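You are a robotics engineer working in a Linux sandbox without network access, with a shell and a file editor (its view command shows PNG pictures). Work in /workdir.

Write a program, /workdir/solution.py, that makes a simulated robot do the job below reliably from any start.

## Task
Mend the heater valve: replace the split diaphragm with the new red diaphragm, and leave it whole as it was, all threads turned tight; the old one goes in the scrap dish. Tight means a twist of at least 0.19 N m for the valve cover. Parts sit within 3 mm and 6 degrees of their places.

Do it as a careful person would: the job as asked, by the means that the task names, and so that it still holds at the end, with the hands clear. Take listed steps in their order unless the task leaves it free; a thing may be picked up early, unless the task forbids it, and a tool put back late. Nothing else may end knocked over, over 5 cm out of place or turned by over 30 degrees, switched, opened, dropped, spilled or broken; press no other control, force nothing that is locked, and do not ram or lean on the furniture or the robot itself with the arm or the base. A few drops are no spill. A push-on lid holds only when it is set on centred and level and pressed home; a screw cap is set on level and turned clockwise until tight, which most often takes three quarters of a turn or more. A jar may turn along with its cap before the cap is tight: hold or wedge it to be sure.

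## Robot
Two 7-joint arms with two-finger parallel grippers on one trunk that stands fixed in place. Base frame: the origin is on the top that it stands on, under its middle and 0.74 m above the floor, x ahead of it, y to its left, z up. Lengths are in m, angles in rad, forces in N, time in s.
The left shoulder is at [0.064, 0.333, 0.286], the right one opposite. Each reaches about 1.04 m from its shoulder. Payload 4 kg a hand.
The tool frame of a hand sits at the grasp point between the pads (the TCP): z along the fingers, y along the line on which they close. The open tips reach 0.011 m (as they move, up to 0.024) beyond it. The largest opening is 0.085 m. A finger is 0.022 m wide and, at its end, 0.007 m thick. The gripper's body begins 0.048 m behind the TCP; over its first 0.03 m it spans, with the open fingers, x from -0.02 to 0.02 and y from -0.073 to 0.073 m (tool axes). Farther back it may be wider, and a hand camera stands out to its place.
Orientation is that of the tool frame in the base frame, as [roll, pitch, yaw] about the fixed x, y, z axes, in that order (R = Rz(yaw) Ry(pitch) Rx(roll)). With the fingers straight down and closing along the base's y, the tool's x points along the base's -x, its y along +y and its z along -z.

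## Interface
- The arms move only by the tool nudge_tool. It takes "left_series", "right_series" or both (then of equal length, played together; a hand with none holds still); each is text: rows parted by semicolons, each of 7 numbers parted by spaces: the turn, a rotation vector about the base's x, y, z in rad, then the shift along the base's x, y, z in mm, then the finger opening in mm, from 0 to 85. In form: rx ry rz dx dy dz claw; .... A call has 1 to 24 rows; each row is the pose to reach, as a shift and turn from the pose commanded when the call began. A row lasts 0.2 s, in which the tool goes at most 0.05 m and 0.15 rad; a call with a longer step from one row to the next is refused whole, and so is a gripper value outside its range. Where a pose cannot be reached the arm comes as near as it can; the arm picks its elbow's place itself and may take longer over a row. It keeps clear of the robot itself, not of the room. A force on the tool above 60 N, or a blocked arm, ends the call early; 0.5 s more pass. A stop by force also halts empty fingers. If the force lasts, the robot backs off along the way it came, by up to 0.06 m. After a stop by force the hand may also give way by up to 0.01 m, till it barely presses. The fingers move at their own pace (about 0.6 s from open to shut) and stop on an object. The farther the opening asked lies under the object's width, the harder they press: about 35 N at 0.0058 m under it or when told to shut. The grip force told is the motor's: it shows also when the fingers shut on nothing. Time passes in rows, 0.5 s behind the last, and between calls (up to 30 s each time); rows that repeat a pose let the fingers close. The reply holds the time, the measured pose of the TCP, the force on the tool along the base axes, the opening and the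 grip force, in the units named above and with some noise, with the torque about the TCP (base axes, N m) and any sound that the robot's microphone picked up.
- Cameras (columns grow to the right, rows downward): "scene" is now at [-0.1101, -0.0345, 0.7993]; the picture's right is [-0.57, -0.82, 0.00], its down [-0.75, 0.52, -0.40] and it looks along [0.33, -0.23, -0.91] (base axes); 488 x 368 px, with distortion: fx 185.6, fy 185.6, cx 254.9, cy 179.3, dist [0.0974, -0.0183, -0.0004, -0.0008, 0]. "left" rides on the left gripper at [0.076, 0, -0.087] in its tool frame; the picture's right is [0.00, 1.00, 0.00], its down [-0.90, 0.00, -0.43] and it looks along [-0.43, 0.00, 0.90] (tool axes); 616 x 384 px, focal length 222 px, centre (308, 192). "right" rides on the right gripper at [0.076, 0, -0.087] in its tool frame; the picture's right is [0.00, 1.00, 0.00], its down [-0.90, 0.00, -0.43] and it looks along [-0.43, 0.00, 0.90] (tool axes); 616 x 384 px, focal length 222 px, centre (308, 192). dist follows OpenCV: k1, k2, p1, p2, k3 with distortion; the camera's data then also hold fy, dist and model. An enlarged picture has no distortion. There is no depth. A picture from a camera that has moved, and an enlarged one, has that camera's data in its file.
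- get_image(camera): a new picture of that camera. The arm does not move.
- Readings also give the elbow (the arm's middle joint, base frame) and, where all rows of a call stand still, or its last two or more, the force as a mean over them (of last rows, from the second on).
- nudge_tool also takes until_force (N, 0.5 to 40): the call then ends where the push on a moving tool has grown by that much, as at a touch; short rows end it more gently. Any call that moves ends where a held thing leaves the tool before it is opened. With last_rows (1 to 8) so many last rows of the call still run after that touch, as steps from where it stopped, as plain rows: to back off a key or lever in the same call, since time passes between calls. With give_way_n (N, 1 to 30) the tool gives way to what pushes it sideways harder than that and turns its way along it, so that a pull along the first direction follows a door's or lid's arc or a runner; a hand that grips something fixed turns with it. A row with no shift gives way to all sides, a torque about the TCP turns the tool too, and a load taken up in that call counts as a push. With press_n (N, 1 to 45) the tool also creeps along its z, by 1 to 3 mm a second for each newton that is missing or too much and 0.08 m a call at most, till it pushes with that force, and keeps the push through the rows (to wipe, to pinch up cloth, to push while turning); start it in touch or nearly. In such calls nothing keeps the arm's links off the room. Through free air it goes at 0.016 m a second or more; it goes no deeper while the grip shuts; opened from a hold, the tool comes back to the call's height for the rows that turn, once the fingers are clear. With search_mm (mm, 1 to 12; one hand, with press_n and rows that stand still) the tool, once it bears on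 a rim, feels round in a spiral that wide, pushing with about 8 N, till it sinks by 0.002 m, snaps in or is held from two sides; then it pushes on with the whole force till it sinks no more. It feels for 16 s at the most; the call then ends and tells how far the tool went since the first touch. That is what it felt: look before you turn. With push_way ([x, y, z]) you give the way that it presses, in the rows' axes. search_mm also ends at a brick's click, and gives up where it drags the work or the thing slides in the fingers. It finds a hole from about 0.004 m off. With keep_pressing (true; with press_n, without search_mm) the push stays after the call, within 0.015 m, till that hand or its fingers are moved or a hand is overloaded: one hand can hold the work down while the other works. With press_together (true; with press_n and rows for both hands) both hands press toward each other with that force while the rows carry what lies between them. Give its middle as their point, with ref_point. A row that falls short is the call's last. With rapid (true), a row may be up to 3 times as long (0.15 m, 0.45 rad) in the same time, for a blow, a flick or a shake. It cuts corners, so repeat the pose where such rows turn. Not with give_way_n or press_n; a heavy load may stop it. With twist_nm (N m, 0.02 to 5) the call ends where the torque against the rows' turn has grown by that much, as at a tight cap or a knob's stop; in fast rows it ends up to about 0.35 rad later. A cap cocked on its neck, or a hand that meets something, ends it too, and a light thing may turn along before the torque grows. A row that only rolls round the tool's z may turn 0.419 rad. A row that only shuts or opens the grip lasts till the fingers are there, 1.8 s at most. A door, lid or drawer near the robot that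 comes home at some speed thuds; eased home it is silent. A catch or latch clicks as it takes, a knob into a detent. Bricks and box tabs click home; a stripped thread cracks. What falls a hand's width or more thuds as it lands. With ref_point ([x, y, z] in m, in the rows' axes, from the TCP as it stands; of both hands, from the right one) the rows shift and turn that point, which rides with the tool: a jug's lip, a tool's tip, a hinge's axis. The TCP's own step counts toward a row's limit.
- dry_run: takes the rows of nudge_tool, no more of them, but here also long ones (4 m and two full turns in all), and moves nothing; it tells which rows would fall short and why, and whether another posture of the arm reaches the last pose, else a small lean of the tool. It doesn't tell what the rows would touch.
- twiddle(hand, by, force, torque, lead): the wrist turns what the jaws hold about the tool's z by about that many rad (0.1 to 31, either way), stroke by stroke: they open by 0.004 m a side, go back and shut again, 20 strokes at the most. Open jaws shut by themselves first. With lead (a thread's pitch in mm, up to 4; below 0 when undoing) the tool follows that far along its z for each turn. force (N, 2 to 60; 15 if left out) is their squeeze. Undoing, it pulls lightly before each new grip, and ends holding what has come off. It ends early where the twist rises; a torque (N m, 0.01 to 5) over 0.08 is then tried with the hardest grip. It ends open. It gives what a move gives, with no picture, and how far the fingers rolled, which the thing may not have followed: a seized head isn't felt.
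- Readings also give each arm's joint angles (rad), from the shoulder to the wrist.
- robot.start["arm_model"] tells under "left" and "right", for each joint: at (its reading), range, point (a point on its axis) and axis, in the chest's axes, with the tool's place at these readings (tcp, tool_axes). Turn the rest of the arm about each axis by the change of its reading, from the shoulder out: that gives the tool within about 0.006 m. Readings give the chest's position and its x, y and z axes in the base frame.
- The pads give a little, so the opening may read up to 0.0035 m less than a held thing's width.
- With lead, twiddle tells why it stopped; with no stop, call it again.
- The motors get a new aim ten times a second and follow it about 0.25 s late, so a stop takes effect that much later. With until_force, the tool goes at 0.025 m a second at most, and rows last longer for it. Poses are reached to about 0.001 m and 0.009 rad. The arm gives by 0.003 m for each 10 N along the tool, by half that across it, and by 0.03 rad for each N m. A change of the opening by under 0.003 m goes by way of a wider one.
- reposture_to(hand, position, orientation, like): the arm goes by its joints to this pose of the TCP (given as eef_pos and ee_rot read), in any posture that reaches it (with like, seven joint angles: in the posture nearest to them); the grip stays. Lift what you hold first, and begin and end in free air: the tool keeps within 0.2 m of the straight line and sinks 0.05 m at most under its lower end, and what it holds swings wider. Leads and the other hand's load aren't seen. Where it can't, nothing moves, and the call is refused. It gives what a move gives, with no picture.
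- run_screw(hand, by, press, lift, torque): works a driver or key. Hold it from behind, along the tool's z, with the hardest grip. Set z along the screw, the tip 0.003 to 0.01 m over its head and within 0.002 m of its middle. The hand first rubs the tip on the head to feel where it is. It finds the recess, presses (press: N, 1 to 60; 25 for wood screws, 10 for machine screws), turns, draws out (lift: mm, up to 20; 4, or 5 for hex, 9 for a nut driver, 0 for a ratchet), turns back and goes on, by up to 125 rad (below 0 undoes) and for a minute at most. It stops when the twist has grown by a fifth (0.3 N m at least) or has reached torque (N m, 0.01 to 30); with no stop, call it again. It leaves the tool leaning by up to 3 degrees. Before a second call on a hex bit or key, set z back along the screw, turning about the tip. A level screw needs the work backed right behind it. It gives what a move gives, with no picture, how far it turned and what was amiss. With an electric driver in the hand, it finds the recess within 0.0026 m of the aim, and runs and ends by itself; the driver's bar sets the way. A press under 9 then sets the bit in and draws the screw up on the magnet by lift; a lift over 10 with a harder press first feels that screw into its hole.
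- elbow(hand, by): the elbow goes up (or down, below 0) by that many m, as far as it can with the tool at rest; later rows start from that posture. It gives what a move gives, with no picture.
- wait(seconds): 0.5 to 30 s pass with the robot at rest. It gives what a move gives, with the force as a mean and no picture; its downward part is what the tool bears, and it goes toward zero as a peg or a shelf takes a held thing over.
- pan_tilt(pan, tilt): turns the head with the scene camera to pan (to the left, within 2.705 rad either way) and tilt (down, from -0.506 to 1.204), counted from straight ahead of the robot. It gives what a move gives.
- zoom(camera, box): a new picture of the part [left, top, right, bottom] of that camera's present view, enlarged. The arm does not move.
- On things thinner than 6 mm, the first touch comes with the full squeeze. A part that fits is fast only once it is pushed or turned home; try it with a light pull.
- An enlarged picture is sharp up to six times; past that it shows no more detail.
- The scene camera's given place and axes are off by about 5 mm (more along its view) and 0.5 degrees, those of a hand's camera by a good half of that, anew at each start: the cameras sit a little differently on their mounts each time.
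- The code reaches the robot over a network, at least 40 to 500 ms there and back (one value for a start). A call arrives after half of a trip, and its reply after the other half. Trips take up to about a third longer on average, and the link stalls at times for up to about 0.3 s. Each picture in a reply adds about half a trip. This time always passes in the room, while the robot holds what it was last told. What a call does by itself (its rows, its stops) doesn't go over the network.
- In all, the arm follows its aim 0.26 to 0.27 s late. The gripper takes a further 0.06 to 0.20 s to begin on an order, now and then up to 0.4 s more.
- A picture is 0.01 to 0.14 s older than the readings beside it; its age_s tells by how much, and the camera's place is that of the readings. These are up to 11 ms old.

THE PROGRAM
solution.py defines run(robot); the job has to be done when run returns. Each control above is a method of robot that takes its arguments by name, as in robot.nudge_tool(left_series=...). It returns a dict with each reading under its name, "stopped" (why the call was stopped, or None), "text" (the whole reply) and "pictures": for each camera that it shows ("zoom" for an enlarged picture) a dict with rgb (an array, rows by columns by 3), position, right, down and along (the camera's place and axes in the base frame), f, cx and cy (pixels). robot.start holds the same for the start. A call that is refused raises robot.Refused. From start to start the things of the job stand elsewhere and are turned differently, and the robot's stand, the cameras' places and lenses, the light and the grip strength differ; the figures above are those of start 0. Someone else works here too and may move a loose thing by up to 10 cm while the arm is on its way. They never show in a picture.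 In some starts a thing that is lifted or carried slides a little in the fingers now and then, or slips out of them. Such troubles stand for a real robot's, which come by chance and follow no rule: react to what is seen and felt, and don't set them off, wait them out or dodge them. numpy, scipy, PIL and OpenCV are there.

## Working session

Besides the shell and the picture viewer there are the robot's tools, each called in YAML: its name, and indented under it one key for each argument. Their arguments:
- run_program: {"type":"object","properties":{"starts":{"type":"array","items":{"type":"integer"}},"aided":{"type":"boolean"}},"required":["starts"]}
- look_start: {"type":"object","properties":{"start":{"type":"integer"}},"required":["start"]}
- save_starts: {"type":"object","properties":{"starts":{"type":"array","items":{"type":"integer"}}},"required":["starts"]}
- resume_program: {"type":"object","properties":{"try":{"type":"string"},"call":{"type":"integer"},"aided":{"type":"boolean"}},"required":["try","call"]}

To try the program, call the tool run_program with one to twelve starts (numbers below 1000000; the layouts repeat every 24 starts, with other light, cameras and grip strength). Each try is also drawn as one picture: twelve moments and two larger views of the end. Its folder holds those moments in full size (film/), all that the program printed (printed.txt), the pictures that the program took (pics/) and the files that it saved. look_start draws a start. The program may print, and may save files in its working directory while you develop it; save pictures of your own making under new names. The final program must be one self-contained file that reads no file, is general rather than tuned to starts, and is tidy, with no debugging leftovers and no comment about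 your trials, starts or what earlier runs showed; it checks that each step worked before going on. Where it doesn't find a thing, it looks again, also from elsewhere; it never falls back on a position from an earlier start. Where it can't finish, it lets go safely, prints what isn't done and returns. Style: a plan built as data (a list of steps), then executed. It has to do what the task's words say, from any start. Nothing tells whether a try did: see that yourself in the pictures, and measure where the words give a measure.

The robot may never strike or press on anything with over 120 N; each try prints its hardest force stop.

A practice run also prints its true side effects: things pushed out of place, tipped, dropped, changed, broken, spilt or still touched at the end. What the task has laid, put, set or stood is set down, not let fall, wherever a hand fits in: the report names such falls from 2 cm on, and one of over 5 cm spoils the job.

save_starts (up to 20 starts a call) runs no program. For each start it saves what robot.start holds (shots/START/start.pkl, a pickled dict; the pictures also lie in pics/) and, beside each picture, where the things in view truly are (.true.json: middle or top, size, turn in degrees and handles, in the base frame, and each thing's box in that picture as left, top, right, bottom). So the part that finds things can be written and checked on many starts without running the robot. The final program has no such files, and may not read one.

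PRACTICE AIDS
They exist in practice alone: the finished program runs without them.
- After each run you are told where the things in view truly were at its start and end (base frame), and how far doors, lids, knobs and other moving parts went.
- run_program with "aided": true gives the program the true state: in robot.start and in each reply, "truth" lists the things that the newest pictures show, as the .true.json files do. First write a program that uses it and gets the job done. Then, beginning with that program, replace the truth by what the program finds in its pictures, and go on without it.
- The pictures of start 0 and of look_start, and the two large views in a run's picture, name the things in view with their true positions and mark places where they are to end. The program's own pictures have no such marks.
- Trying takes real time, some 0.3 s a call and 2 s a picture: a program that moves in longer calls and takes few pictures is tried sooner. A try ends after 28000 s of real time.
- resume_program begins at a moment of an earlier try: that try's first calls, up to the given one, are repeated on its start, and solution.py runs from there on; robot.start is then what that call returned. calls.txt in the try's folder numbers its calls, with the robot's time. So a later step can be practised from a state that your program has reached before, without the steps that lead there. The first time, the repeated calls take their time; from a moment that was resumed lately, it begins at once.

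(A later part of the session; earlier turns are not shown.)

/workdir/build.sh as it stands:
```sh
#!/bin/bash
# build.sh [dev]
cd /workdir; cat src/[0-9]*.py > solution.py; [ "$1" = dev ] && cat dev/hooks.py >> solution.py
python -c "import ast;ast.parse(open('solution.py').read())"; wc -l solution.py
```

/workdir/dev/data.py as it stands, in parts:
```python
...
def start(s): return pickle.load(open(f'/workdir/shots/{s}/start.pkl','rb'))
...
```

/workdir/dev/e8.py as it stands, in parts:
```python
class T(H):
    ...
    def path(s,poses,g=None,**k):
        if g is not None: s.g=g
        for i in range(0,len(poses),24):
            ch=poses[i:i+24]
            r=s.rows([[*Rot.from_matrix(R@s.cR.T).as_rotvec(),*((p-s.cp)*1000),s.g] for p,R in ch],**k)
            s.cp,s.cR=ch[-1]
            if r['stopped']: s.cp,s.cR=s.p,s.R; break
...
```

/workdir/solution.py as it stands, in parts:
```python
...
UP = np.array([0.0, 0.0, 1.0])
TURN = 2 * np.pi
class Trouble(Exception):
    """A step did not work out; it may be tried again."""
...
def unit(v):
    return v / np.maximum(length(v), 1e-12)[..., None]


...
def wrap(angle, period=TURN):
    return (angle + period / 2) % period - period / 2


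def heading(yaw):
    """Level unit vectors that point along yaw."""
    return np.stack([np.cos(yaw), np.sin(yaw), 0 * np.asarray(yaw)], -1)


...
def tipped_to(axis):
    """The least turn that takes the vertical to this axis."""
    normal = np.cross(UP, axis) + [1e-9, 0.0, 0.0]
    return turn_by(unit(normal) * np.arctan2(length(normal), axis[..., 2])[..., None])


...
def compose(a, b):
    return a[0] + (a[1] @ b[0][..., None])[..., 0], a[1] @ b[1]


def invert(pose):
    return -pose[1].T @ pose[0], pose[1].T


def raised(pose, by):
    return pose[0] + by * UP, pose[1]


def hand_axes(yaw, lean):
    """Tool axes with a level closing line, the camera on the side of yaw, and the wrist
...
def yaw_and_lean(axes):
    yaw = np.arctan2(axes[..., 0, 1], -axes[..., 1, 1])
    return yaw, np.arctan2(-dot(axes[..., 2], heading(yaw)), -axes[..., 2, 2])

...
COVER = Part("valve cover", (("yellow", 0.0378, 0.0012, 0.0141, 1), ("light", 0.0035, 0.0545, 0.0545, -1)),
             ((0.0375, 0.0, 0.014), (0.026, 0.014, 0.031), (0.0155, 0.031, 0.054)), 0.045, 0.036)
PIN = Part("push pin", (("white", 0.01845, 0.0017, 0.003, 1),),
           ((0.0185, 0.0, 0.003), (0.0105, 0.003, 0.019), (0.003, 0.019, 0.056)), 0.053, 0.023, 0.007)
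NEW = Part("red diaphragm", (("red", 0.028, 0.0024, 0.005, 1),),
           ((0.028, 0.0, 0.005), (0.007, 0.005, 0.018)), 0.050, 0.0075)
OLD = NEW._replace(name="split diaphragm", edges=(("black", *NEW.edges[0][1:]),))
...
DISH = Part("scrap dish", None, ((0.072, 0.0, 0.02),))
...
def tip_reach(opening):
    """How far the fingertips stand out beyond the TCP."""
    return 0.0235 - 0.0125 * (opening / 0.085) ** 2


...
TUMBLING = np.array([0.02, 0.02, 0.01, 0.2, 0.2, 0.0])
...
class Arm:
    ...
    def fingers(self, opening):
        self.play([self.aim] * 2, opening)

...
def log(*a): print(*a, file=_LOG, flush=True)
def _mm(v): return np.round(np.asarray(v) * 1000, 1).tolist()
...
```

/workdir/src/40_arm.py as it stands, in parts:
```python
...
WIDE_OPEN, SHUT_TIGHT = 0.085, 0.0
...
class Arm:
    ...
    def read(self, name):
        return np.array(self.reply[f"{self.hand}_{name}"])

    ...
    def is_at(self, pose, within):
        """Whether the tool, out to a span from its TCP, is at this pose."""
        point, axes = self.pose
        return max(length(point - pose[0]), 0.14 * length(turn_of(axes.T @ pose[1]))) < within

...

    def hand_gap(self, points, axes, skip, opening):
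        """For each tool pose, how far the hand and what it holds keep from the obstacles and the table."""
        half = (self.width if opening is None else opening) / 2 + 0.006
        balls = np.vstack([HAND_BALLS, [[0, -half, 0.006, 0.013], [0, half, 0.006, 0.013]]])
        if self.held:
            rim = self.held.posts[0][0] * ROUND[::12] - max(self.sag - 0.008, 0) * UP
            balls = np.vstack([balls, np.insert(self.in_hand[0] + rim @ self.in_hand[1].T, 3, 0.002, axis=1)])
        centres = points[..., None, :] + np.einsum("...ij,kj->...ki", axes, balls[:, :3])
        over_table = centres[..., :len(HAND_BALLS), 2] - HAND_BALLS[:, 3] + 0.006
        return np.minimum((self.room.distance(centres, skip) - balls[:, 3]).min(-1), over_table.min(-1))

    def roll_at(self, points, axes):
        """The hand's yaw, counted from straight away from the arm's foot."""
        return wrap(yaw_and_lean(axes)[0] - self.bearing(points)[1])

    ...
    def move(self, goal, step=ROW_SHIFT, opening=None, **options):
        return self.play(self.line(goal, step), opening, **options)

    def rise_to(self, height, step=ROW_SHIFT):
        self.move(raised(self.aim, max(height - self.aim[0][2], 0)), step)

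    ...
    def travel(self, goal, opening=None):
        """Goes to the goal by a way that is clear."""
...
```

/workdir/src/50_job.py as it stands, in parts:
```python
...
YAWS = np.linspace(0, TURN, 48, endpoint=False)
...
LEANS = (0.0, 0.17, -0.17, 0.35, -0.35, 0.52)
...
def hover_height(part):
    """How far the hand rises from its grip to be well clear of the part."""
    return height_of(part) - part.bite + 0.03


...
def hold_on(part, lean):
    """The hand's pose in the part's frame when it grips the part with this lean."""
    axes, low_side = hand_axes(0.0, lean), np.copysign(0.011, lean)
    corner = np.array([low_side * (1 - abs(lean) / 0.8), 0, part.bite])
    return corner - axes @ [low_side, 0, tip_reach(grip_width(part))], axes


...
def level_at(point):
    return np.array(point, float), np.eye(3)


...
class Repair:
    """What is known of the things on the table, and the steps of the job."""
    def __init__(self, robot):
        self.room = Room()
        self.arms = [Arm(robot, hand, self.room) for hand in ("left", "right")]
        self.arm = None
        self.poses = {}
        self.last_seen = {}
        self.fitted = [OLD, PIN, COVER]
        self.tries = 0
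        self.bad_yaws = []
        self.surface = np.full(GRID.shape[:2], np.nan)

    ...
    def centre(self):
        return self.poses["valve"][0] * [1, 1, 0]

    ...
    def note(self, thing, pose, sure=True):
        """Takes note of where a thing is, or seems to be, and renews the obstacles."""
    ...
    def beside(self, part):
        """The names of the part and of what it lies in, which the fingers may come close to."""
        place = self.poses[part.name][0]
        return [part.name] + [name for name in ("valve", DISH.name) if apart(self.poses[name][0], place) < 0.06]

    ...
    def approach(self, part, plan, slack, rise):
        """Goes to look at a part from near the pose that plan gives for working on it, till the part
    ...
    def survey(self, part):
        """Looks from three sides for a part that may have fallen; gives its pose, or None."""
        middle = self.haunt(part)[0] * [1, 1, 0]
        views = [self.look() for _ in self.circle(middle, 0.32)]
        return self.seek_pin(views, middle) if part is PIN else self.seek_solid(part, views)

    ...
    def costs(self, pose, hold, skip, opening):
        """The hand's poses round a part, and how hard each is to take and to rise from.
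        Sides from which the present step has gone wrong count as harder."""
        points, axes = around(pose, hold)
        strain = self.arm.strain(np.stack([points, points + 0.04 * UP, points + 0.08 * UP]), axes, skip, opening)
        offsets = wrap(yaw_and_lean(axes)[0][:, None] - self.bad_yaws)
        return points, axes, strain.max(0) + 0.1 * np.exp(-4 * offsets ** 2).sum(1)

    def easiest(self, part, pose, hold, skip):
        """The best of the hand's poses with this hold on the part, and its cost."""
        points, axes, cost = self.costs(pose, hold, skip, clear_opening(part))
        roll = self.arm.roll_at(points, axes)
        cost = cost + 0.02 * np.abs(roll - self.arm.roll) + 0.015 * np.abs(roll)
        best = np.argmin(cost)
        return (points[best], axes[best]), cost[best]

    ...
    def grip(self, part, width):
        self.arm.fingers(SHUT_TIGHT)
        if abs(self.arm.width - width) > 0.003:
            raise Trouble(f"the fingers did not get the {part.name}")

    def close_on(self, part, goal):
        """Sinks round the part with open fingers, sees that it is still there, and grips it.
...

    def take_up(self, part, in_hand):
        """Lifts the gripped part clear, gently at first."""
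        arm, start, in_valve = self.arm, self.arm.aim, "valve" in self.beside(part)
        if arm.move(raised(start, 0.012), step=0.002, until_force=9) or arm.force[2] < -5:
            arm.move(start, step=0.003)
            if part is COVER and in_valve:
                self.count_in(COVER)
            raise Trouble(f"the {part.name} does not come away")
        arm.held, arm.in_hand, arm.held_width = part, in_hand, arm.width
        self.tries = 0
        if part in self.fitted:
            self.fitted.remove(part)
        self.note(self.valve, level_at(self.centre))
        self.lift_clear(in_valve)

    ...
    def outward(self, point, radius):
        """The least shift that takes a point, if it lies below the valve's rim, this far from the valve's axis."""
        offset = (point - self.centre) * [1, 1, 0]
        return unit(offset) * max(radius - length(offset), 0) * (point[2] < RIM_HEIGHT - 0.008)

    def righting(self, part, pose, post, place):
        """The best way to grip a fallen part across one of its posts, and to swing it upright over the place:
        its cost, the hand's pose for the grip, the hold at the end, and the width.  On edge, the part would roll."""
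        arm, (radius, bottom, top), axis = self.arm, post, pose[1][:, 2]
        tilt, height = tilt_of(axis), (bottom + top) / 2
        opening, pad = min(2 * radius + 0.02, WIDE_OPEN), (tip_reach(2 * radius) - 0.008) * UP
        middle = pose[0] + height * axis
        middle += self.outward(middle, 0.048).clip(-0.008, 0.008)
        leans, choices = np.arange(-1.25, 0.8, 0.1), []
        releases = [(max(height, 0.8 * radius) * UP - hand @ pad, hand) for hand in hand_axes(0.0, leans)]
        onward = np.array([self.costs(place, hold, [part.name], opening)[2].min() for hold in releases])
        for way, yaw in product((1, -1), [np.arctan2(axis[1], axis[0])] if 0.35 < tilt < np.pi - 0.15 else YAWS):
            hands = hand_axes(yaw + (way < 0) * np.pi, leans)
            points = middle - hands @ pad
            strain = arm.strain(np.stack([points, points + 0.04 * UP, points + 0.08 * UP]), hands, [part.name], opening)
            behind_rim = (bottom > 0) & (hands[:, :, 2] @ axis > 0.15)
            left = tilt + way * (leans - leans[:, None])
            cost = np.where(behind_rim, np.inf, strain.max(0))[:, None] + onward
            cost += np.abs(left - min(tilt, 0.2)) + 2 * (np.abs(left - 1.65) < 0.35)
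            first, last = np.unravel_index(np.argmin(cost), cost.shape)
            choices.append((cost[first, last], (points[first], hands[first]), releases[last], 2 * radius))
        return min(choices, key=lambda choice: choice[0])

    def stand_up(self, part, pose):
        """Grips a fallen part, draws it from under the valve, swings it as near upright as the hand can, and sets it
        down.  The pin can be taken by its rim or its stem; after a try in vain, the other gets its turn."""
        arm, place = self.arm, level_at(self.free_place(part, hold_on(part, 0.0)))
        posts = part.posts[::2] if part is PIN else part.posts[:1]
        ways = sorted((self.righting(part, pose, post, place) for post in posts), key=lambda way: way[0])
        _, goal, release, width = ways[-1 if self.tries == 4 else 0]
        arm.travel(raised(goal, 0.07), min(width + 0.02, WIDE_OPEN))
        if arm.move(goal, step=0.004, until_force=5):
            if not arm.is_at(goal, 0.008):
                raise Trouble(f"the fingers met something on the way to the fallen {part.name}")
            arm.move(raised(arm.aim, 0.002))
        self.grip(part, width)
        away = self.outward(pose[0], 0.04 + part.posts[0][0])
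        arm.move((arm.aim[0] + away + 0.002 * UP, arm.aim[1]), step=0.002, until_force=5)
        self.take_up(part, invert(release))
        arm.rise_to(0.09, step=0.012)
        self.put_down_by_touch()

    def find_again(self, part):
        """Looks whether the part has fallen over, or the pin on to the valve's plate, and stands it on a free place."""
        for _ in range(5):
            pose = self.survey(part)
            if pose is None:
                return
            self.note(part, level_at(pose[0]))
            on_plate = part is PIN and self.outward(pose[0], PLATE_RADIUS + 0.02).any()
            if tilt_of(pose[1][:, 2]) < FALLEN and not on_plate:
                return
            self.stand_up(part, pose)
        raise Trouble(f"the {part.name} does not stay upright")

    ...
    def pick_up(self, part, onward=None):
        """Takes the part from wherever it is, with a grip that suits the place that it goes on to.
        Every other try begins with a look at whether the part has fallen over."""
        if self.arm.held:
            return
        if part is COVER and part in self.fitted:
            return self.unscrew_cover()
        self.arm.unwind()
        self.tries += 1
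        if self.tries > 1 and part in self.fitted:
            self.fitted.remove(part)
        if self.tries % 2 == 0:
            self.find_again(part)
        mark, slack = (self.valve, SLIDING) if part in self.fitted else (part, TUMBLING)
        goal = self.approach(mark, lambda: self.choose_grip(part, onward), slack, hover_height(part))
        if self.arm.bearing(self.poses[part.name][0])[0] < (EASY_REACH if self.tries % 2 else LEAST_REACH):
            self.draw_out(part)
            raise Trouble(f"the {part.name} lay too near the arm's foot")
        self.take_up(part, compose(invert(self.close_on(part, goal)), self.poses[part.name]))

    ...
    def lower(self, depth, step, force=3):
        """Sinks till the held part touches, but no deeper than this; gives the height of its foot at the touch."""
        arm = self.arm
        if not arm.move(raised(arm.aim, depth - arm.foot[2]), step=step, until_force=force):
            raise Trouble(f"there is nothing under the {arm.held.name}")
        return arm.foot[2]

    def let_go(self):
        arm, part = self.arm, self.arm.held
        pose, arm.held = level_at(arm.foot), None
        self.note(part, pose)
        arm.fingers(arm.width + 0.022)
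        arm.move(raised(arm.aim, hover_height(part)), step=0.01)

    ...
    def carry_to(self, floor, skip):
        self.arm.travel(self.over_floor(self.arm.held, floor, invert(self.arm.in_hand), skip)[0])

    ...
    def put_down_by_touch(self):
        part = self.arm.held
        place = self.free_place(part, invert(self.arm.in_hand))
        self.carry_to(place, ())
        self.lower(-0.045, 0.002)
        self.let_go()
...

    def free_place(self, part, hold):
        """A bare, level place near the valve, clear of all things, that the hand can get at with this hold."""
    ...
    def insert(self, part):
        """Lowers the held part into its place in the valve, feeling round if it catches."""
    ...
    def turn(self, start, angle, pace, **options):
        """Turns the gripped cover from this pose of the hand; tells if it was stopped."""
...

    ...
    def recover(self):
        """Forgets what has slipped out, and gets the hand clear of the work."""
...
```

```bash
cd /workdir; cp dev/solution_v72.py solution.py; cut -c1-260 runs/075_start24554/log.txt; cat dev/drop.py | head -50
```

```text
== fit the red diaphragm
  1 nudge r x2  t303.4 p[209.2, -13.0, 180.6] y105 l28.4 F[-0.2, -0.7, -0.2] M[0.0, -0.01, -0.03]  w0.0852 g0.1 q[1.1, 0.6, -0.3, 1.7, 0.4, 1.4, 0.2] 
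  2 get_image right
  3 nudge r x13  t307.1 p[356.2, -90.4, 179.1] y19 l28.7 F[-0.2, 1.1, 0.1] M[0.0, 0.01, -0.01]  w0.0852 g0.0 q[0.6, 0.7, 0.0, 1.5, -0.1, 1.5, -0.2] 
  4 nudge r x1  t307.9 p[356.0, -90.5, 181.5] y19 l28.5 F[-0.3, -0.4, -0.7] M[0.01, 0.02, -0.01]  w0.0852 g0.0 q[0.6, 0.7, 0.0, 1.5, -0.1, 1.5, -0.2] 
  5 get_image right
  6 nudge r x13  t311.3 p[288.2, -242.5, 182.0] y-67 l28.7 F[-1.1, 0.8, 0.4] M[0.02, -0.02, -0.01]  w0.0852 g0.1 q[0.1, 0.2, 0.4, 2.2, -0.5, 1.1, -0.6] 
  7 get_image right
    solid red diaphragm s0.85 at[262.3, -121.0, 18.1] axis[ 0.33 -0.41 -0.85] tilt148 mid[265.3, -124.7, 10.4] T[0.264, -0.124, 0.01] 152 0s
  8 nudge r x6  t314.0 p[278.6, -164.9, 118.6] y-69 l28.3 F[-0.5, -0.5, 0.4] M[0.01, 0.02, 0.01]  w0.0852 g0.0 q[0.3, 0.4, 0.3, 2.4, -0.9, 0.8, -0.5] 
  9 zoom right
  10 nudge r x17  t318.3 p[294.3, -92.8, 118.8] y45 l28.6 F[-0.5, 0.1, -0.2] M[-0.01, -0.02, 0.01]  w0.0852 g0.1 q[0.7, 0.7, -0.1, 1.7, 0.0, 1.3, -0.0] 
  11 zoom right
  12 nudge r x17  t322.8 p[223.4, -108.9, 119.7] y160 l28.2 F[0.0, 1.1, -0.1] M[-0.02, 0.02, 0.02]  w0.0852 g0.0 q[1.1, 0.4, -0.4, 2.4, 0.9, 0.8, 0.5] 
  13 nudge r x1  t323.6 p[223.9, -107.6, 117.4] y160 l28.6 F[0.6, -0.3, -0.9] M[-0.02, 0.04, -0.03]  w0.0852 g0.1 q[1.2, 0.4, -0.4, 2.4, 0.9, 0.8, 0.5] 
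  14 zoom right
    solid red diaphragm s0.91 at[263.0, -121.3, 18.2] axis[ 0.33 -0.37 -0.87] tilt150 mid[266.0, -124.6, 10.4] T[0.264, -0.124, 0.01] 152 0s
  15 get_image right
    free_place red diaphragm -> [ 0.53 -0.31  0.  ] 0.4s
    righting cost 4.05 [268.4, -127.4, 23.4] [131. -43.]
  16 nudge r x13  t328.0 p[268.2, -126.0, 93.5] y131 l-42.9 F[-0.4, -0.1, -0.6] M[0.03, 0.01, -0.01]  w0.0759 g0.1 q[-0.5, 0.9, -0.9, 2.2, -0.0, 0.7, 2.0] 
  17 nudge r x18 {'until_force': 5} t331.4 p[268.9, -126.3, 45.4] y131 l-42.8 F[-0.4, 0.2, 0.9] M[-0.03, 0.01, 0.02]  w0.0759 g0.1 q[-0.4, 1.0, -0.8, 2.2, 0.0, 0.6, 2.0] STOP stopped in row 14 (right hand): the force on the tool changed by as much as was asked
!! Trouble('the fingers met something on the way to the fallen red diaphragm') ['fit_in', 'pick_up', 'find_again', 'stand_up']

# ======== development only: knock parts over on purpose to practise standing them up
def _tip(self, part):
    arm = self.arm
    if part.name not in _DONE:
        _DONE.add(part.name)
        if part is COVER and part in self.fitted: return
        goal = self.approach(part, lambda: self.easiest(part, self.poses[part.name], hold_on(part, 0.6), self.beside(part))[0], TUMBLING, hover_height(part))
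        self.take_up(part, compose(invert(self.close_on(part, goal)), self.poses[part.name]))
        ih = arm.in_hand; hold = (0.03 * UP, hand_axes(0.0, -1.4 if part is NEW else -1.0))
        floor = self.free_place(part, hold); arm.held = None
        arm.move(raised(arm.aim, 0.08))
        goal, _ = self.easiest(part, level_at(floor), hold, [part.name])
        try:
            arm.travel(raised(goal, 0.05)); arm.move(raised(arm.aim, -0.06), step=0.003, until_force=3)
        finally:
            arm.lost = part; arm.fingers(WIDE_OPEN); arm.move(raised(arm.aim, 0.08))
        raise Trouble('DEV tipped ' + part.name)
    self.put_aside(part)
_DONE = set()
_t3 = lambda p: ('tip ' + p.name, _step('tip ' + p.name, _tip), p)
PLAN = PLAN[:4] + [_t3(COVER), PLAN[4], _t3(PIN), _t3(NEW)]
```

```bash
cd /workdir; cmp solution.py dev/solution_v72.py && echo same; diff -rq src dev/src_v72; ls runs | tail -3
```

```text
same
073_start914620
073_start915031
075_start24554
```

```bash
cd /workdir; python - <<'E'
p='src/50_job.py'; s=open(p).read()
a=s.index('    def stand_up(self, part, pose):'); b=s.index('    def find_again(self, part):')
new='''    def fetching(self, part, pose):
        """The best way to grip a fallen part from above by its rim: the hand's pose, and the width."""
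        (radius, _, top), axis = part.posts[0], pose[1][:, 2]
        yaw, lean = (grid.ravel() for grid in np.meshgrid(YAWS, LEANS[:-1]))
        hands = hand_axes(yaw, lean)
        slope = np.abs(hands[..., 1] @ axis).clip(0, 1)
        widths = 2 * radius * np.sqrt(1 - slope ** 2) + top * slope
        tips = pose[0] + top / 2 * axis - np.outer(np.maximum(radius * slope + 0.002, 0.008), UP)
        points = tips - tip_reach(widths)[:, None] * hands[..., 2]
        strain = self.arm.strain_rising(points, hands, [part.name], min(2 * radius + 0.02, WIDE_OPEN))
        best = np.argmin(np.where(slope < 0.4, strain + slope + np.abs(lean), np.inf))
        return (points[best], hands[best]), widths[best]

    def seize(self, part, pose, goal, width, hold):
        """Grips a fallen part, draws it from under the valve, and lifts it, to be set down with this hold."""
        arm = self.arm
        arm.travel(raised(goal, 0.07), min(width + 0.02, WIDE_OPEN))
        if arm.move(goal, step=0.004, until_force=5):
            if not arm.is_at(goal, 0.008):
                raise Trouble(f"the fingers met something on the way to the fallen {part.name}")
            arm.move(raised(arm.aim, 0.002))
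        self.grip(part, width)
        away = self.outward(pose[0], 0.04 + part.posts[0][0])
        arm.move((arm.aim[0] + away + 0.002 * UP, arm.aim[1]), step=0.002, until_force=5)
        self.take_up(part, invert(hold))
        arm.rise_to(0.09, step=0.012)

    def bring_out(self, part, pose, later):
        """Carries a fallen part as it lies to a free place, turned so that the hand has room for its later grip."""
        ground, (goal, width) = invert(level_at(pose[0] * [1, 1, 0])), self.fetching(part, pose)
        holds = compose(ground, later), compose(ground, goal)
        place = level_at(self.free_place(part, holds[0]))
        (_, _, then), (points, axes, now) = (self.costs(place, hold, [part.name], WIDE_OPEN) for hold in holds)
        best = np.argmin(now + then + 0.015 * np.abs(self.arm.roll_at(points, axes)))
        self.seize(part, pose, goal, width, holds[1])
        self.arm.travel(raised((points[best], axes[best]), self.arm.carry_height))
        self.lower(-0.045, 0.002)
        self.let_go()

    def stand_up(self, part, pose):
        """Takes a fallen part, swings it as near upright as the hand can, and sets it down; or first brings it out
        of a place that is too cramped for that.  The pin can be taken by its rim or its stem.
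        After a try in vain, the other way gets its turn."""
        place = level_at(self.free_place(part, hold_on(part, 0.0)))
        posts = part.posts[::2] if part is PIN else part.posts[:1]
        ways = sorted((self.righting(part, pose, post, place) for post in posts), key=lambda way: way[0])
        _, goal, release, width = ways[-1 if self.tries == 4 else 0]
        if part is not PIN and self.tries % 4 and self.arm.strain_rising(*goal, [part.name], width + 0.02) > 1:
            return self.bring_out(part, pose, goal)
        self.seize(part, pose, goal, width, release)
        self.put_down_by_touch()

'''
s=s[:a]+new+s[b:]
old='''        strain = self.arm.strain(np.stack([points, points + 0.04 * UP, points + 0.08 * UP]), axes, skip, opening)
        offsets = wrap(yaw_and_lean(axes)[0][:, None] - self.bad_yaws)
        return points, axes, strain.max(0) + 0.1'''
assert old in s
s=s.replace(old,'''        strain = self.arm.strain_rising(points, axes, skip, opening)
        offsets = wrap(yaw_and_lean(axes)[0][:, None] - self.bad_yaws)
        return points, axes, strain + 0.1''')
old='''            strain = arm.strain(np.stack([points, points + 0.04 * UP, points + 0.08 * UP]), hands, [part.name], opening)
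'''
assert old in s
s=s.replace(old,'''            strain = arm.strain_rising(points, hands, [part.name], opening)
''')
old='np.where(behind_rim, np.inf, strain.max(0))'
assert old in s
s=s.replace(old,'np.where(behind_rim, np.inf, strain)')
open(p,'w').write(s)
p='src/40_arm.py'; s=open(p).read()
old='    def hand_gap(self'
s=s.replace(old,'''    def strain_rising(self, points, axes, skip, opening):
        """The same at its worst on the way straight up from each pose."""
        return self.strain(np.stack([points, points + 0.04 * UP, points + 0.08 * UP]), axes, skip, opening).max(0)

'''+old)
open(p,'w').write(s)
E
cat >> dev/res2.py <<'E'
_fe = Repair.fetching
def _f2(self, *a):
    r = _fe(self, *a); log('    fetching', _mm(r[0][0]), np.degrees(yaw_and_lean(r[0][1])).round(), _mm(r[1])); return r
Repair.fetching = _f2
E
cat src/[0-9]*.py > /tmp/sol_new.py; cat > /tmp/t.py <<'E'
import sys, pickle, numpy as np
sys.path.insert(0,'/tmp')
from sol_new import *
class R: pass
R.start = pickle.load(open('/workdir/shots/24554/start.pkl','rb'))
J=Repair(R); J.arm=a=J.arms[1]; d=pickle.load(open('/workdir/dev/state24554.pkl','rb')); J.room.leaflet=d['leaflet']; J.surface=d['surface']; J.fitted=[]
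J.note(J.valve, level_at([0.263,-0.208,0]))
for p,x in ((DISH, [0.463, -0.15, 0]), (COVER, [0.408, -0.331, 0]), (PIN, [0.31, -0.068, 0]), (OLD, [0.462, -0.151, 0.004]), (NEW, [0.263, -0.121, 0.018])): J.note(p, level_at(x))
pose=(np.array([.263,-.1213,.0182]), tipped_to(unit(np.array([.33,-.37,-.87]))))
c,goal,rel,w=J.righting(NEW,pose,NEW.posts[0],level_at([.53,-.31,0])); print(c, a.strain_rising(*goal,[NEW.name],w+.02))
g,w=J.fetching(NEW,pose); print(g[0],np.degrees(yaw_and_lean(g[1])),w,a.strain_rising(*g,[NEW.name],w+.02))
E
python /tmp/t.py; ./build.sh dev; cat dev/res2.py >> solution.py; echo "_ATT=4; _STEPS=FITTING[:1]" >> solution.py
```

```text
4.077733054472547 3.154106734800413
[ 0.26382389 -0.12222375  0.02315788] [90. -0.] 0.05451940640008389 0.576046705140296
2002 solution.py
```

resume_program:
  try: "073_start24554"
  call: 154
  aided: true

```text
start 24554: the program ran to its end; ended at 434 s after 76 calls; force stops 0; side effects: va base is still touched; va new is still touched; picture: runs/076_start24554/film.png
truly, at the start (base frame, m): heater valve middle [0.263, -0.206, 0.028], turned -38.0 degrees; red diaphragm middle [0.077, -0.152, 0.017], turned -125.0 degrees; valve cover middle [0.263, -0.206, 0.072], turned -38.0 degrees; scrap top [0.462, -0.15, 0.004], turned -3.0 degrees; heater valve leaflet middle [0.338, 0.103, 0.133], turned -7.0 degrees; scrap dish middle [0.462, -0.15, 0.01], turned -3.0 degrees
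truly, at the end (base frame, m): heater valve middle [0.263, -0.208, 0.028], turned -37.0 degrees; red diaphragm middle [0.263, -0.207, 0.061], turned 120.0 degrees; push pin middle [0.31, -0.068, 0.028], turned -23.0 degrees; valve cover middle [0.408, -0.331, 0.027], turned 150.0 degrees; split diaphragm middle [0.461, -0.151, 0.013], turned -38.0 degrees; scrap top [0.463, -0.15, 0.004], turned -3.0 degrees; scrap dish middle [0.463, -0.15, 0.01], turned -3.0 degrees; repair mat middle [0.06, -0.15, 0.004], turned -1.0 degrees; heater valve leaflet middle [0.338, 0.103, 0.133], turned -7.0 degrees
fit the red diaphragm: the red diaphragm slipped out of the fingers
fit the red diaphragm: the fingers did not get the red diaphragm
fit the red diaphragm: the arm fell short of its goal
fit the red diaphragm: the red diaphragm met the valve too early
```

```bash
cd /workdir; cp dev/solution_v72.py solution.py; d=$(ls -d runs/*_start24554 | tail -1); grep -v "zoom\|get_image" $d/log.txt | sed 's/ M\[[^]]*\]//; s/ q\[[^]]*\]//' | cut -c1-190 | tail -n +10 | head -120
```

```text
  13 nudge r x17  t323.5 p[224.4, -108.2, 118.3] y160 l28.4 F[0.6, -0.4, -0.8]  w0.0852 g0.1 
    solid red diaphragm s0.91 at[262.5, -121.2, 18.2] axis[ 0.31 -0.38 -0.87] tilt151 mid[265.2, -124.7, 10.4] T[0.264, -0.124, 0.01] 152 0s
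    free_place red diaphragm -> [ 0.53 -0.31  0.  ] 0.3s
    righting cost 3.88 [267.5, -127.5, 23.4] [129. -43.]
    fetching [263.2, -122.2, 23.7] [90. -0.] 54.8
    free_place red diaphragm -> [ 0.59 -0.29  0.  ] 0.3s
  17 nudge r x12  t327.9 p[262.8, -121.6, 94.2] y90 l-0.3 F[-0.4, -0.3, -0.6]  w0.0751 g0.1 
  18 nudge r x18 {'until_force': 5} t332.1 p[263.5, -122.5, 23.9] y90 l-0.3 F[-0.6, 0.0, 0.8]  w0.0751 g0.0 
  19 nudge r x2  t334.0 p[263.7, -122.4, 24.1] y90 l-0.3 F[0.7, 0.1, 0.5]  w0.0534 g41.0 
  20 nudge r x2 {'until_force': 5} t335.0 p[263.3, -122.5, 25.7] y90 l-0.3 F[0.0, -0.6, -0.8]  w0.0534 g40.4 
  21 nudge r x6 {'until_force': 9} t336.8 p[263.0, -123.0, 38.0] y90 l-0.3 F[-1.0, 0.1, -0.1]  w0.0534 g40.5 
  22 nudge r x2  t337.8 p[263.0, -121.7, 50.5] y90 l-0.3 F[-0.5, -0.3, -0.4] foot[262.3, -120.6, 26.8] w0.0534 g40.2 
  23 nudge r x4  t339.2 p[263.4, -121.6, 90.1] y90 l-0.3 F[0.3, -0.1, 0.5] foot[262.7, -120.5, 66.4] w0.0534 g39.9 
  24 nudge r x24  t343.6 p[475.1, -182.5, 74.5] y62 l-0.1 F[0.3, -0.3, 0.4] foot[474.9, -181.2, 50.8] w0.0057 g39.2 STOP stopped in row 19 (right hand): the held thing left the tool; the com
!! Trouble('the red diaphragm slipped out of the fingers') ['fit_in', 'pick_up', 'find_again', 'stand_up', 'bring_out', 'travel', 'play']
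  25 nudge r x2  t345.2 p[475.0, -181.7, 75.0] y62 l-0.2 F[-0.4, 0.5, -0.3]  w0.0534 g0.0 
  26 nudge r x10  t347.9 p[474.3, -181.9, 170.4] y62 l-0.2 F[-0.4, -0.4, 0.2]  w0.0534 g0.0 
== fit the red diaphragm
  27 nudge r x23  t353.3 p[475.4, -184.7, 74.5] y-67 l29.7 F[-0.4, -0.2, 0.1]  w0.0534 g0.0 
  28 nudge r x1  t354.1 p[478.6, -186.6, 73.1] y-67 l29.6 F[-0.3, -0.2, 0.2]  w0.0534 g0.1 
    fit red diaphragm  q1.00 at[502.3, -183.3, 19.7] tilt1.1 err[0.3, -0.3, 11.7] T180 
  30 nudge r x4  t355.9 p[504.7, -185.1, 91.3] y-67 l9.8 F[-0.6, 0.3, -1.0]  w0.0534 g0.0 
  31 nudge r x1  t356.7 p[502.6, -185.7, 92.3] y-68 l9.7 F[-0.1, -0.9, -0.6]  w0.0534 g0.1 
    fit red diaphragm  q1.00 at[502.4, -182.9, 19.7] tilt0.8 err[0.4, 0.1, 11.7] T180 
  33 nudge r x1  t357.9 p[502.4, -184.8, 92.3] y-68 l9.7 F[0.8, -0.7, -0.3]  w0.0365 g0.1 
  34 nudge r x9 {'until_force': 8} t360.3 p[503.2, -184.6, 52.6] y-68 l9.7 F[-0.4, -1.1, -0.4]  w0.0365 g0.0 
    fit red diaphragm  q0.98 at[502.8, -183.5, 19.7] tilt0.0 err[0.8, -0.5, 11.7] T180 
  36 nudge r x1  t361.3 p[503.7, -185.9, 53.0] y-68 l9.7 F[-0.4, 0.1, -0.1]  w0.0365 g0.1 
  37 nudge r x2  t362.7 p[503.7, -185.9, 53.0] y-68 l9.7 F[-0.4, 0.6, -0.4]  w0.0002 g29.4 
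!! Trouble('the fingers did not get the red diaphragm') ['fit_in', 'pick_up', 'close_on', 'grip']
  38 nudge r x2  t364.3 p[503.7, -185.9, 52.9] y-68 l9.7 F[-0.9, -0.2, 0.4]  w0.0537 g0.1 
  39 nudge r x12  t367.3 p[502.1, -185.1, 170.6] y-68 l9.7 F[-0.1, 0.3, -0.4]  w0.0537 g0.0 
== fit the red diaphragm
  40 nudge r x6  t369.1 p[488.9, -305.0, 181.5] y-97 l28.6 F[-1.0, 0.5, 0.2]  w0.0854 g0.0 
  42 nudge r x24  t374.8 p[533.3, -75.0, 183.3] y69 l28.6 F[0.6, 0.6, 0.1]  w0.0854 g0.0 
  43 nudge r x1  t375.6 p[533.0, -65.2, 182.4] y75 l28.7 F[0.2, -0.4, 0.1]  w0.0854 g0.1 
  44 nudge r x1  t376.4 p[534.3, -64.8, 180.8] y76 l28.6 F[-0.4, 0.4, 0.1]  w0.0854 g0.1 
  46 nudge r x14  t380.4 p[389.1, -144.1, 178.0] y162 l28.5 F[-0.5, -0.9, -0.2]  w0.0854 g0.0 
  47 nudge r x1  t381.2 p[386.5, -144.8, 181.5] y162 l28.7 F[0.0, 0.3, 0.0]  w0.0854 g0.0 
    solid red diaphragm s0.84 at[502.2, -182.1, 24.3] axis[-0.04 -0.03 -1.  ] tilt177 mid[501.9, -182.4, 15.3] T[0.502, -0.183, 0.017] 180 0s
  49 nudge r x7  t384.1 p[471.0, -149.2, 124.3] y133 l28.8 F[0.1, -0.4, 0.0]  w0.0854 g0.0 
  50 nudge r x1  t384.9 p[473.3, -151.2, 124.4] y133 l28.3 F[0.0, 0.8, -0.1]  w0.0854 g0.0 
  52 nudge r x17  t389.2 p[543.7, -170.3, 124.7] y19 l28.3 F[0.2, -0.3, 0.1]  w0.0854 g0.0 
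  53 nudge r x1  t390.0 p[543.3, -169.0, 122.3] y19 l28.8 F[-0.1, -0.1, -0.1]  w0.0854 g0.0 
  55 nudge r x17  t394.3 p[496.8, -225.5, 122.5] y-96 l28.9 F[-0.6, 0.0, -0.7]  w0.0854 g0.0 
    solid red diaphragm s0.88 at[502.6, -182.3, 24.3] axis[ 0.02 -0.   -1.  ] tilt179 mid[502.8, -182.3, 15.3] T[0.502, -0.183, 0.017] 180 0s
    free_place red diaphragm -> [ 0.61 -0.23  0.  ] 0.3s
    righting cost 2.93 [502.6, -191.5, 25.9] [ 90. -66.]
    fetching [502.6, -182.3, 31.9] [ 0. -0.] 56.0
    free_place red diaphragm -> [ 0.11  -0.13   0.008] 0.4s
  59 nudge r x15  t399.6 p[502.6, -183.5, 101.3] y0 l-0.0 F[0.2, -0.4, -0.1]  w0.0764 g0.1 
  60 nudge r x18 {'until_force': 5} t403.8 p[502.8, -182.5, 30.7] y0 l0.1 F[-0.1, 0.8, 0.2]  w0.0764 g0.0 
  61 nudge r x2  t405.5 p[502.9, -182.7, 31.6] y0 l-0.0 F[-1.0, -0.1, 2.2]  w0.0558 g40.8 
  62 nudge r x2 {'until_force': 5} t406.5 p[502.5, -182.8, 32.7] y0 l-0.0 F[0.0, -1.1, -1.0]  w0.0558 g40.9 
  63 nudge r x6 {'until_force': 9} t408.3 p[502.1, -182.8, 44.8] y0 l-0.0 F[0.1, -0.2, -0.4]  w0.0558 g40.8 
  64 nudge r x1  t409.1 p[503.0, -183.1, 50.3] y0 l0.0 F[0.1, -0.2, 0.0] foot[503.0, -183.0, 18.4] w0.0558 g40.2 
  65 nudge r x4  t410.5 p[502.8, -181.7, 89.0] y0 l-0.0 F[-0.7, 0.0, 0.7] foot[502.8, -181.6, 57.1] w0.0558 g40.8 
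  66 nudge r x24  t416.0 p[283.7, -10.5, 108.9] y77 l0.1 F[0.3, -0.2, -1.4] foot[283.5, -10.6, 77.0] w0.0558 g40.7 
  67 nudge r x18  t420.2 p[121.0, -114.1, 58.0] y116 l0.3 F[0.6, 0.5, -1.2] foot[121.0, -114.3, 26.1] w0.0558 g40.6 
  68 nudge r x1  t421.2 p[120.7, -114.4, 58.1] y116 l0.3 F[0.1, 0.3, -0.9] foot[120.6, -114.7, 26.2] w0.0558 g40.6 
!! Trouble('the arm fell short of its goal') ['fit_in', 'pick_up', 'find_again', 'stand_up', 'bring_out', 'travel']
  69 nudge r x1  t422.0 p[120.8, -114.6, 58.1] y116 l0.3 F[0.3, 0.4, -0.3] foot[120.7, -114.9, 26.2] w0.0558 g41.0 
== fit the red diaphragm
  70 nudge r x24  t427.5 p[233.9, -203.7, 133.5] y19 l-0.3 F[-0.7, 0.4, 0.1] foot[234.1, -203.8, 101.6] w0.0558 g40.8 
  71 nudge r x2  t428.5 p[225.6, -218.1, 146.6] y15 l-0.3 F[0.8, 0.4, -0.4] foot[225.8, -218.2, 114.7] w0.0558 g40.3 
  72 nudge r x1  t429.3 p[223.4, -217.7, 148.7] y15 l0.2 F[-0.4, -0.3, -0.2] foot[223.2, -217.6, 116.8] w0.0558 g40.5 
    fit valve  q0.78 at[264.2, -208.0, 0.0] tilt0.0 err[1.2, -0.0, 0.0] T0 
  74 nudge r x7  t431.5 p[264.3, -207.6, 98.7] y8 l-0.1 F[-0.1, -0.5, -0.4] foot[264.3, -207.4, 66.8] w0.0558 g40.7 
    fit red diaphragm hand q0.90 at[264.4, -208.2, 85.9] tilt0.6 err[1.4, -0.2, 10.9] T179 inhand[0.0, 0.7, 12.8] a0.4
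  76 nudge r x7 {'until_force': 4} t434.0 p[263.7, -206.9, 76.1] y8 l0.4 F[0.2, 0.3, 0.5] foot[263.7, -207.6, 63.3] w0.0558 g41.0 STOP stopped in row 7 (right hand): the force on the tool ch
!! Trouble('the red diaphragm met the valve too early') ['fit_in', 'insert']
```

```bash
cd /workdir; python - <<'E'
p='src/50_job.py'; s=open(p).read()
def rep(a,b):
    global s
    assert s.count(a)==1,(a,s.count(a)); s=s.replace(a,b)
rep('''        self.tries = 0
        self.bad_yaws = []''','''        self.tries = 0
        self.holds_fallen = False
        self.bad_yaws = []''')
rep('''    def take_up(self, part, in_hand):
        """Lifts the gripped part clear, gently at first."""''','''    def take_up(self, part, in_hand, fallen=False):
        """Lifts the gripped part clear, gently at first.  With a fallen part, that counts as a first try."""''')
rep('''        self.tries = 0
        if part in self.fitted:''','''        self.tries, self.holds_fallen = int(fallen), fallen
        if part in self.fitted:''')
rep("self.take_up(part, invert(hold))","self.take_up(part, invert(hold), fallen=True)")
rep('''        if part is not PIN and self.tries % 4 and self.arm.strain_rising(*goal, [part.name], width + 0.02) > 1:
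''','''        cramped = self.arm.strain_rising(*goal, [part.name], min(width + 0.02, WIDE_OPEN)) > 1
        if cramped and part is not PIN and self.tries % 4 == 2:
''')
rep('''        if self.arm.held:
            return
        if part is COVER and part in self.fitted:''','''        if self.arm.held and self.holds_fallen:
            self.put_down_by_touch()
        if self.arm.held:
            return
        if part is COVER and part in self.fitted:''')
open(p,'w').write(s)
E
cat > dev/drop5.py <<'E'

# ======== development only: lay the red diaphragm upside down beside the valve
_ri = Repair.righting
def _r2(self, *a):
    r = _ri(self, *a); log('    righting cost', round(r[0], 2), _mm(r[1][0]), np.degrees(yaw_and_lean(r[1][1])).round()); return r
Repair.righting = _r2
_fe = Repair.fetching
def _f2(self, *a):
    r = _fe(self, *a); log('    fetching', _mm(r[0][0]), np.degrees(yaw_and_lean(r[0][1])).round(), _mm(r[1])); return r
Repair.fetching = _f2
def _flip(self, part):
    arm = self.arm
    goal = self.approach(part, lambda: self.easiest(part, self.poses[part.name], hold_on(part, 0.6), self.beside(part))[0], TUMBLING, hover_height(part))
    self.take_up(part, compose(invert(self.close_on(part, goal)), self.poses[part.name]))
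    hold = (0.03 * UP, hand_axes(0.0, -1.4))
    floor = self.free_place(part, hold); arm.held = None
    arm.move(raised(arm.aim, 0.08))
    goal, _ = self.easiest(part, level_at(floor), hold, [part.name])
    try:
        arm.travel(raised(goal, 0.05)); arm.move(raised(arm.aim, -0.06), step=0.003, until_force=3)
    except Trouble: pass
    arm.lost = part; arm.fingers(WIDE_OPEN); arm.move(raised(arm.aim, 0.08)); self.recover()
def _cramp(self, part):
    arm = self.arm
    if not arm.held:
        pose = self.survey(part)
        if pose is None: return
        self.note(part, level_at(pose[0]))
        goal, width = self.fetching(part, pose)
        self.seize(part, pose, goal, width, compose(invert(level_at(pose[0] * [1, 1, 0])), goal))
    rng = np.random.default_rng(int(abs(self.centre[0]) * 1e6))
    place = self.centre + rng.uniform(0.08, 0.095) * heading(rng.uniform(0, TURN))
    self.carry_to(place, ['valve']); self.lower(-0.045, 0.002); self.let_go()
    arm.rise_to(0.17); self.tries = 1; print('cramped at', _mm(place))
PLAN = PLAN[:2] + [('flip', _flip, NEW), ('cramp', _cramp, NEW), ('RECOVER', Repair.put_aside, NEW)]
E
./build.sh dev; cat dev/drop5.py >> solution.py
```

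```text
2006 solution.py
```

run_program:
  starts: [24554,25,28,31,37,40,43,46]
  aided: true

```text
start 24554: the program ran to its end; ended at 257 s after 152 calls; force stops 0; side effects: none; picture: runs/077_start24554/film.png
truly, at the start (base frame, m): heater valve middle [0.263, -0.206, 0.028], turned -38.0 degrees; red diaphragm middle [0.077, -0.152, 0.017], turned -125.0 degrees; valve cover middle [0.263, -0.206, 0.072], turned -38.0 degrees; scrap top [0.462, -0.15, 0.004], turned -3.0 degrees; heater valve leaflet middle [0.338, 0.103, 0.133], turned -7.0 degrees; scrap dish middle [0.462, -0.15, 0.01], turned -3.0 degrees
truly, at the end (base frame, m): heater valve middle [0.263, -0.208, 0.028], turned -37.0 degrees; red diaphragm middle [0.308, -0.069, 0.009], turned 117.0 degrees; valve cover middle [0.263, -0.208, 0.072], turned -36.0 degrees; scrap top [0.462, -0.15, 0.004], turned -3.0 degrees; heater valve leaflet middle [0.338, 0.103, 0.133], turned -7.0 degrees; scrap dish middle [0.462, -0.15, 0.01], turned -3.0 degrees; repair mat middle [0.057, -0.149, 0.004], turned 0.0 degrees
cramp: the red diaphragm does not come away
cramped at [233.4, -116.6, 0.0]
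RECOVER: the red diaphragm slipped out of the fingers
The valve is mended.

start 25: the program ran to its end; ended at 387 s after 196 calls; force stops 0; side effects: none; picture: runs/077_start25/film.png
truly, at the start (base frame, m): heater valve middle [0.354, -0.272, 0.028], turned -43.0 degrees; red diaphragm middle [0.159, -0.088, 0.017], turned -103.0 degrees; push pin middle [0.354, -0.272, 0.081], turned -43.0 degrees; valve cover middle [0.354, -0.272, 0.072], turned -43.0 degrees; scrap top [0.412, -0.454, 0.004], turned -37.0 degrees; heater valve leaflet middle [0.487, -0.122, 0.133], turned -47.0 degrees; scrap dish middle [0.412, -0.454, 0.01], turned -37.0 degrees
truly, at the end (base frame, m): heater valve middle [0.354, -0.272, 0.028], turned -43.0 degrees; red diaphragm middle [0.231, -0.411, 0.009], turned 49.0 degrees; push pin middle [0.354, -0.272, 0.081], turned -43.0 degrees; valve cover middle [0.354, -0.272, 0.072], turned -43.0 degrees; scrap top [0.412, -0.454, 0.004], turned -37.0 degrees; scrap dish middle [0.412, -0.454, 0.01], turned -37.0 degrees; repair mat middle [0.114, -0.142, 0.004], turned -46.0 degrees; heater valve leaflet middle [0.487, -0.122, 0.133], turned -47.0 degrees
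cramped at [356.6, -362.0, 0.0]
The valve is mended.

start 28: the program ran to its end; ended at 199 s after 103 calls; force stops 0; side effects: none; picture: runs/077_start28/film.png
truly, at the start (base frame, m): heater valve middle [0.183, 0.26, 0.028], turned -172.0 degrees; red diaphragm middle [0.277, 0.514, 0.017], turned -70.0 degrees; valve cover middle [0.183, 0.26, 0.072], turned -172.0 degrees; scrap top [0.066, 0.116, 0.004], turned -135.0 degrees; heater valve leaflet middle [0.323, 0.081, 0.133], turned -133.0 degrees; repair mat middle [0.3, 0.501, 0.004], turned -104.0 degrees; scrap dish middle [0.066, 0.116, 0.01], turned -135.0 degrees
truly, at the end (base frame, m): heater valve middle [0.183, 0.26, 0.028], turned -172.0 degrees; red diaphragm middle [0.269, 0.471, 0.017], turned -39.0 degrees; valve cover middle [0.183, 0.26, 0.072], turned -172.0 degrees; scrap top [0.066, 0.116, 0.004], turned -135.0 degrees; repair mat middle [0.3, 0.501, 0.004], turned -104.0 degrees; heater valve leaflet middle [0.323, 0.081, 0.133], turned -133.0 degrees; scrap dish middle [0.066, 0.116, 0.01], turned -135.0 degrees
cramped at [260.3, 310.1, 0.0]
The valve is mended.

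start 31: the program ran to its end; ended at 327 s after 183 calls; force stops 0; side effects: none; picture: runs/077_start31/film.png
truly, at the start (base frame, m): heater valve middle [0.338, -0.289, 0.028], turned -31.0 degrees; red diaphragm middle [0.251, -0.198, 0.015], turned 76.0 degrees; push pin middle [0.338, -0.289, 0.081], turned -31.0 degrees; valve cover middle [0.338, -0.289, 0.072], turned -31.0 degrees; scrap top [0.408, -0.471, 0.004], turned -42.0 degrees; heater valve leaflet middle [0.423, -0.078, 0.133], turned -51.0 degrees; scrap dish middle [0.408, -0.471, 0.01], turned -42.0 degrees
truly, at the end (base frame, m): heater valve middle [0.338, -0.289, 0.028], turned -31.0 degrees; red diaphragm middle [0.549, -0.368, 0.009], turned 113.0 degrees; valve cover middle [0.338, -0.289, 0.072], turned -31.0 degrees; scrap dish middle [0.408, -0.471, 0.01], turned -42.0 degrees; heater valve leaflet middle [0.423, -0.078, 0.133], turned -51.0 degrees
cramp: the fingers met something on the way to the fallen red diaphragm
cramp: the fingers met something on the way to the fallen red diaphragm
cramp: the fingers met something on the way to the fallen red diaphragm
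cramped at [397.0, -228.8, 0.0]
The valve is mended.

start 37: the program ran to its end; ended at 256 s after 126 calls; force stops 0; side effects: none; picture: runs/077_start37/film.png
truly, at the start (base frame, m): heater valve middle [0.355, 0.179, 0.028], turned 172.0 degrees; red diaphragm middle [0.249, 0.075, 0.009], turned 108.0 degrees; push pin middle [0.355, 0.179, 0.081], turned 172.0 degrees; valve cover middle [0.355, 0.179, 0.072], turned 172.0 degrees; scrap top [0.135, 0.167, 0.004], turned -178.0 degrees; heater valve leaflet middle [0.304, -0.107, 0.133], turned -170.0 degrees; repair mat middle [0.585, 0.137, 0.004], turned -178.0 degrees; scrap dish middle [0.135, 0.167, 0.01], turned -178.0 degrees
truly, at the end (base frame, m): heater valve middle [0.355, 0.179, 0.028], turned 172.0 degrees; red diaphragm middle [0.45, 0.309, 0.009], turned 21.0 degrees; push pin middle [0.355, 0.179, 0.081], turned 172.0 degrees; valve cover middle [0.355, 0.179, 0.072], turned 172.0 degrees; scrap top [0.135, 0.167, 0.004], turned -178.0 degrees; repair mat middle [0.586, 0.137, 0.004], turned -178.0 degrees; heater valve leaflet middle [0.304, -0.107, 0.133], turned -170.0 degrees; scrap dish middle [0.135, 0.167, 0.01], turned -178.0 degrees
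cramp: the arm fell short of its goal
cramp: the arm fell short of its goal
cramped at [344.9, 89.5, 0.0]
The valve is mended.

start 40: the program ran to its end; ended at 427 s after 250 calls; force stops 0; side effects: none; picture: runs/077_start40/film.png
truly, at the start (base frame, m): heater valve middle [0.352, -0.248, 0.028], turned -44.0 degrees; red diaphragm middle [0.138, -0.185, 0.017], turned 133.0 degrees; push pin middle [0.352, -0.248, 0.081], turned -44.0 degrees; valve cover middle [0.352, -0.248, 0.072], turned -44.0 degrees; scrap top [0.422, -0.458, 0.004], turned -44.0 degrees; heater valve leaflet middle [0.507, -0.15, 0.133], turned -44.0 degrees; scrap dish middle [0.422, -0.458, 0.01], turned -44.0 degrees
truly, at the end (base frame, m): heater valve middle [0.352, -0.248, 0.028], turned -44.0 degrees; red diaphragm middle [0.402, -0.187, 0.01], turned -45.0 degrees; push pin middle [0.352, -0.248, 0.081], turned -44.0 degrees; valve cover middle [0.352, -0.248, 0.072], turned -44.0 degrees; scrap top [0.422, -0.458, 0.004], turned -44.0 degrees; heater valve leaflet middle [0.52, -0.139, 0.133], turned -46.0 degrees; repair mat middle [0.142, -0.14, 0.004], turned -26.0 degrees; scrap dish middle [0.422, -0.458, 0.01], turned -44.0 degrees
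cramped at [398.8, -177.5, 0.0]
RECOVER: the red diaphragm is not to be seen
RECOVER: the red diaphragm is not to be seen
RECOVER: the red diaphragm is not to be seen
RECOVER: the red diaphragm is not to be seen
RECOVER: the red diaphragm is not to be seen
RECOVER: the red diaphragm is not to be seen
RECOVER: the red diaphragm is not to be seen
RECOVER: the red diaphragm is not to be seen
Not done: RECOVER

start 43: the program ran to its end; ended at 427 s after 218 calls; force stops 0; side effects: none; picture: runs/077_start43/film.png
truly, at the start (base frame, m): heater valve middle [0.247, -0.363, 0.028], turned -105.0 degrees; red diaphragm middle [0.401, -0.276, 0.009], turned 150.0 degrees; valve cover middle [0.247, -0.363, 0.072], turned -105.0 degrees; scrap top [0.384, -0.491, 0.004], turned -68.0 degrees; scrap dish middle [0.384, -0.491, 0.01], turned -68.0 degrees; heater valve leaflet middle [0.452, -0.087, 0.133], turned -47.0 degrees
truly, at the end (base frame, m): heater valve middle [0.247, -0.363, 0.028], turned -105.0 degrees; red diaphragm middle [0.409, -0.332, 0.009], turned -62.0 degrees; valve cover middle [0.247, -0.363, 0.072], turned -105.0 degrees; scrap dish middle [0.384, -0.491, 0.01], turned -68.0 degrees; heater valve leaflet middle [0.452, -0.087, 0.133], turned -47.0 degrees; repair mat middle [0.132, -0.138, 0.004], turned -25.0 degrees
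cramped at [252.1, -443.1, 0.0]
The valve is mended.

start 46: the program ran to its end; ended at 200 s after 105 calls; force stops 0; side effects: none; picture: runs/077_start46/film.png
truly, at the start (base frame, m): heater valve middle [0.231, 0.26, 0.028], turned -105.0 degrees; red diaphragm middle [0.279, 0.431, 0.014], turned -82.0 degrees; push pin middle [0.231, 0.26, 0.081], turned -105.0 degrees; valve cover middle [0.231, 0.26, 0.072], turned -105.0 degrees; scrap top [0.149, 0.077, 0.004], turned -87.0 degrees; heater valve leaflet middle [0.452, 0.23, 0.133], turned -93.0 degrees; scrap dish middle [0.149, 0.077, 0.01], turned -87.0 degrees; repair mat middle [0.175, 0.49, 0.004], turned -90.0 degrees
truly, at the end (base frame, m): heater valve middle [0.231, 0.26, 0.028], turned -105.0 degrees; red diaphragm middle [0.17, 0.301, 0.009], turned -2.0 degrees; push pin middle [0.231, 0.26, 0.081], turned -105.0 degrees; valve cover middle [0.231, 0.26, 0.072], turned -105.0 degrees; scrap top [0.149, 0.077, 0.004], turned -87.0 degrees; heater valve leaflet middle [0.452, 0.23, 0.133], turned -93.0 degrees; repair mat middle [0.175, 0.49, 0.004], turned -90.0 degrees
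cramp: the arm fell short of its goal
cramp: the arm fell short of its goal
cramp: the arm fell short of its goal
cramp: the arm fell short of its goal
cramp: the arm fell short of its goal
cramp: the arm fell short of its goal
cramp: the arm fell short of its goal
cramp: the red diaphragm slipped out of the fingers
Not done: cramp; RECOVER
```

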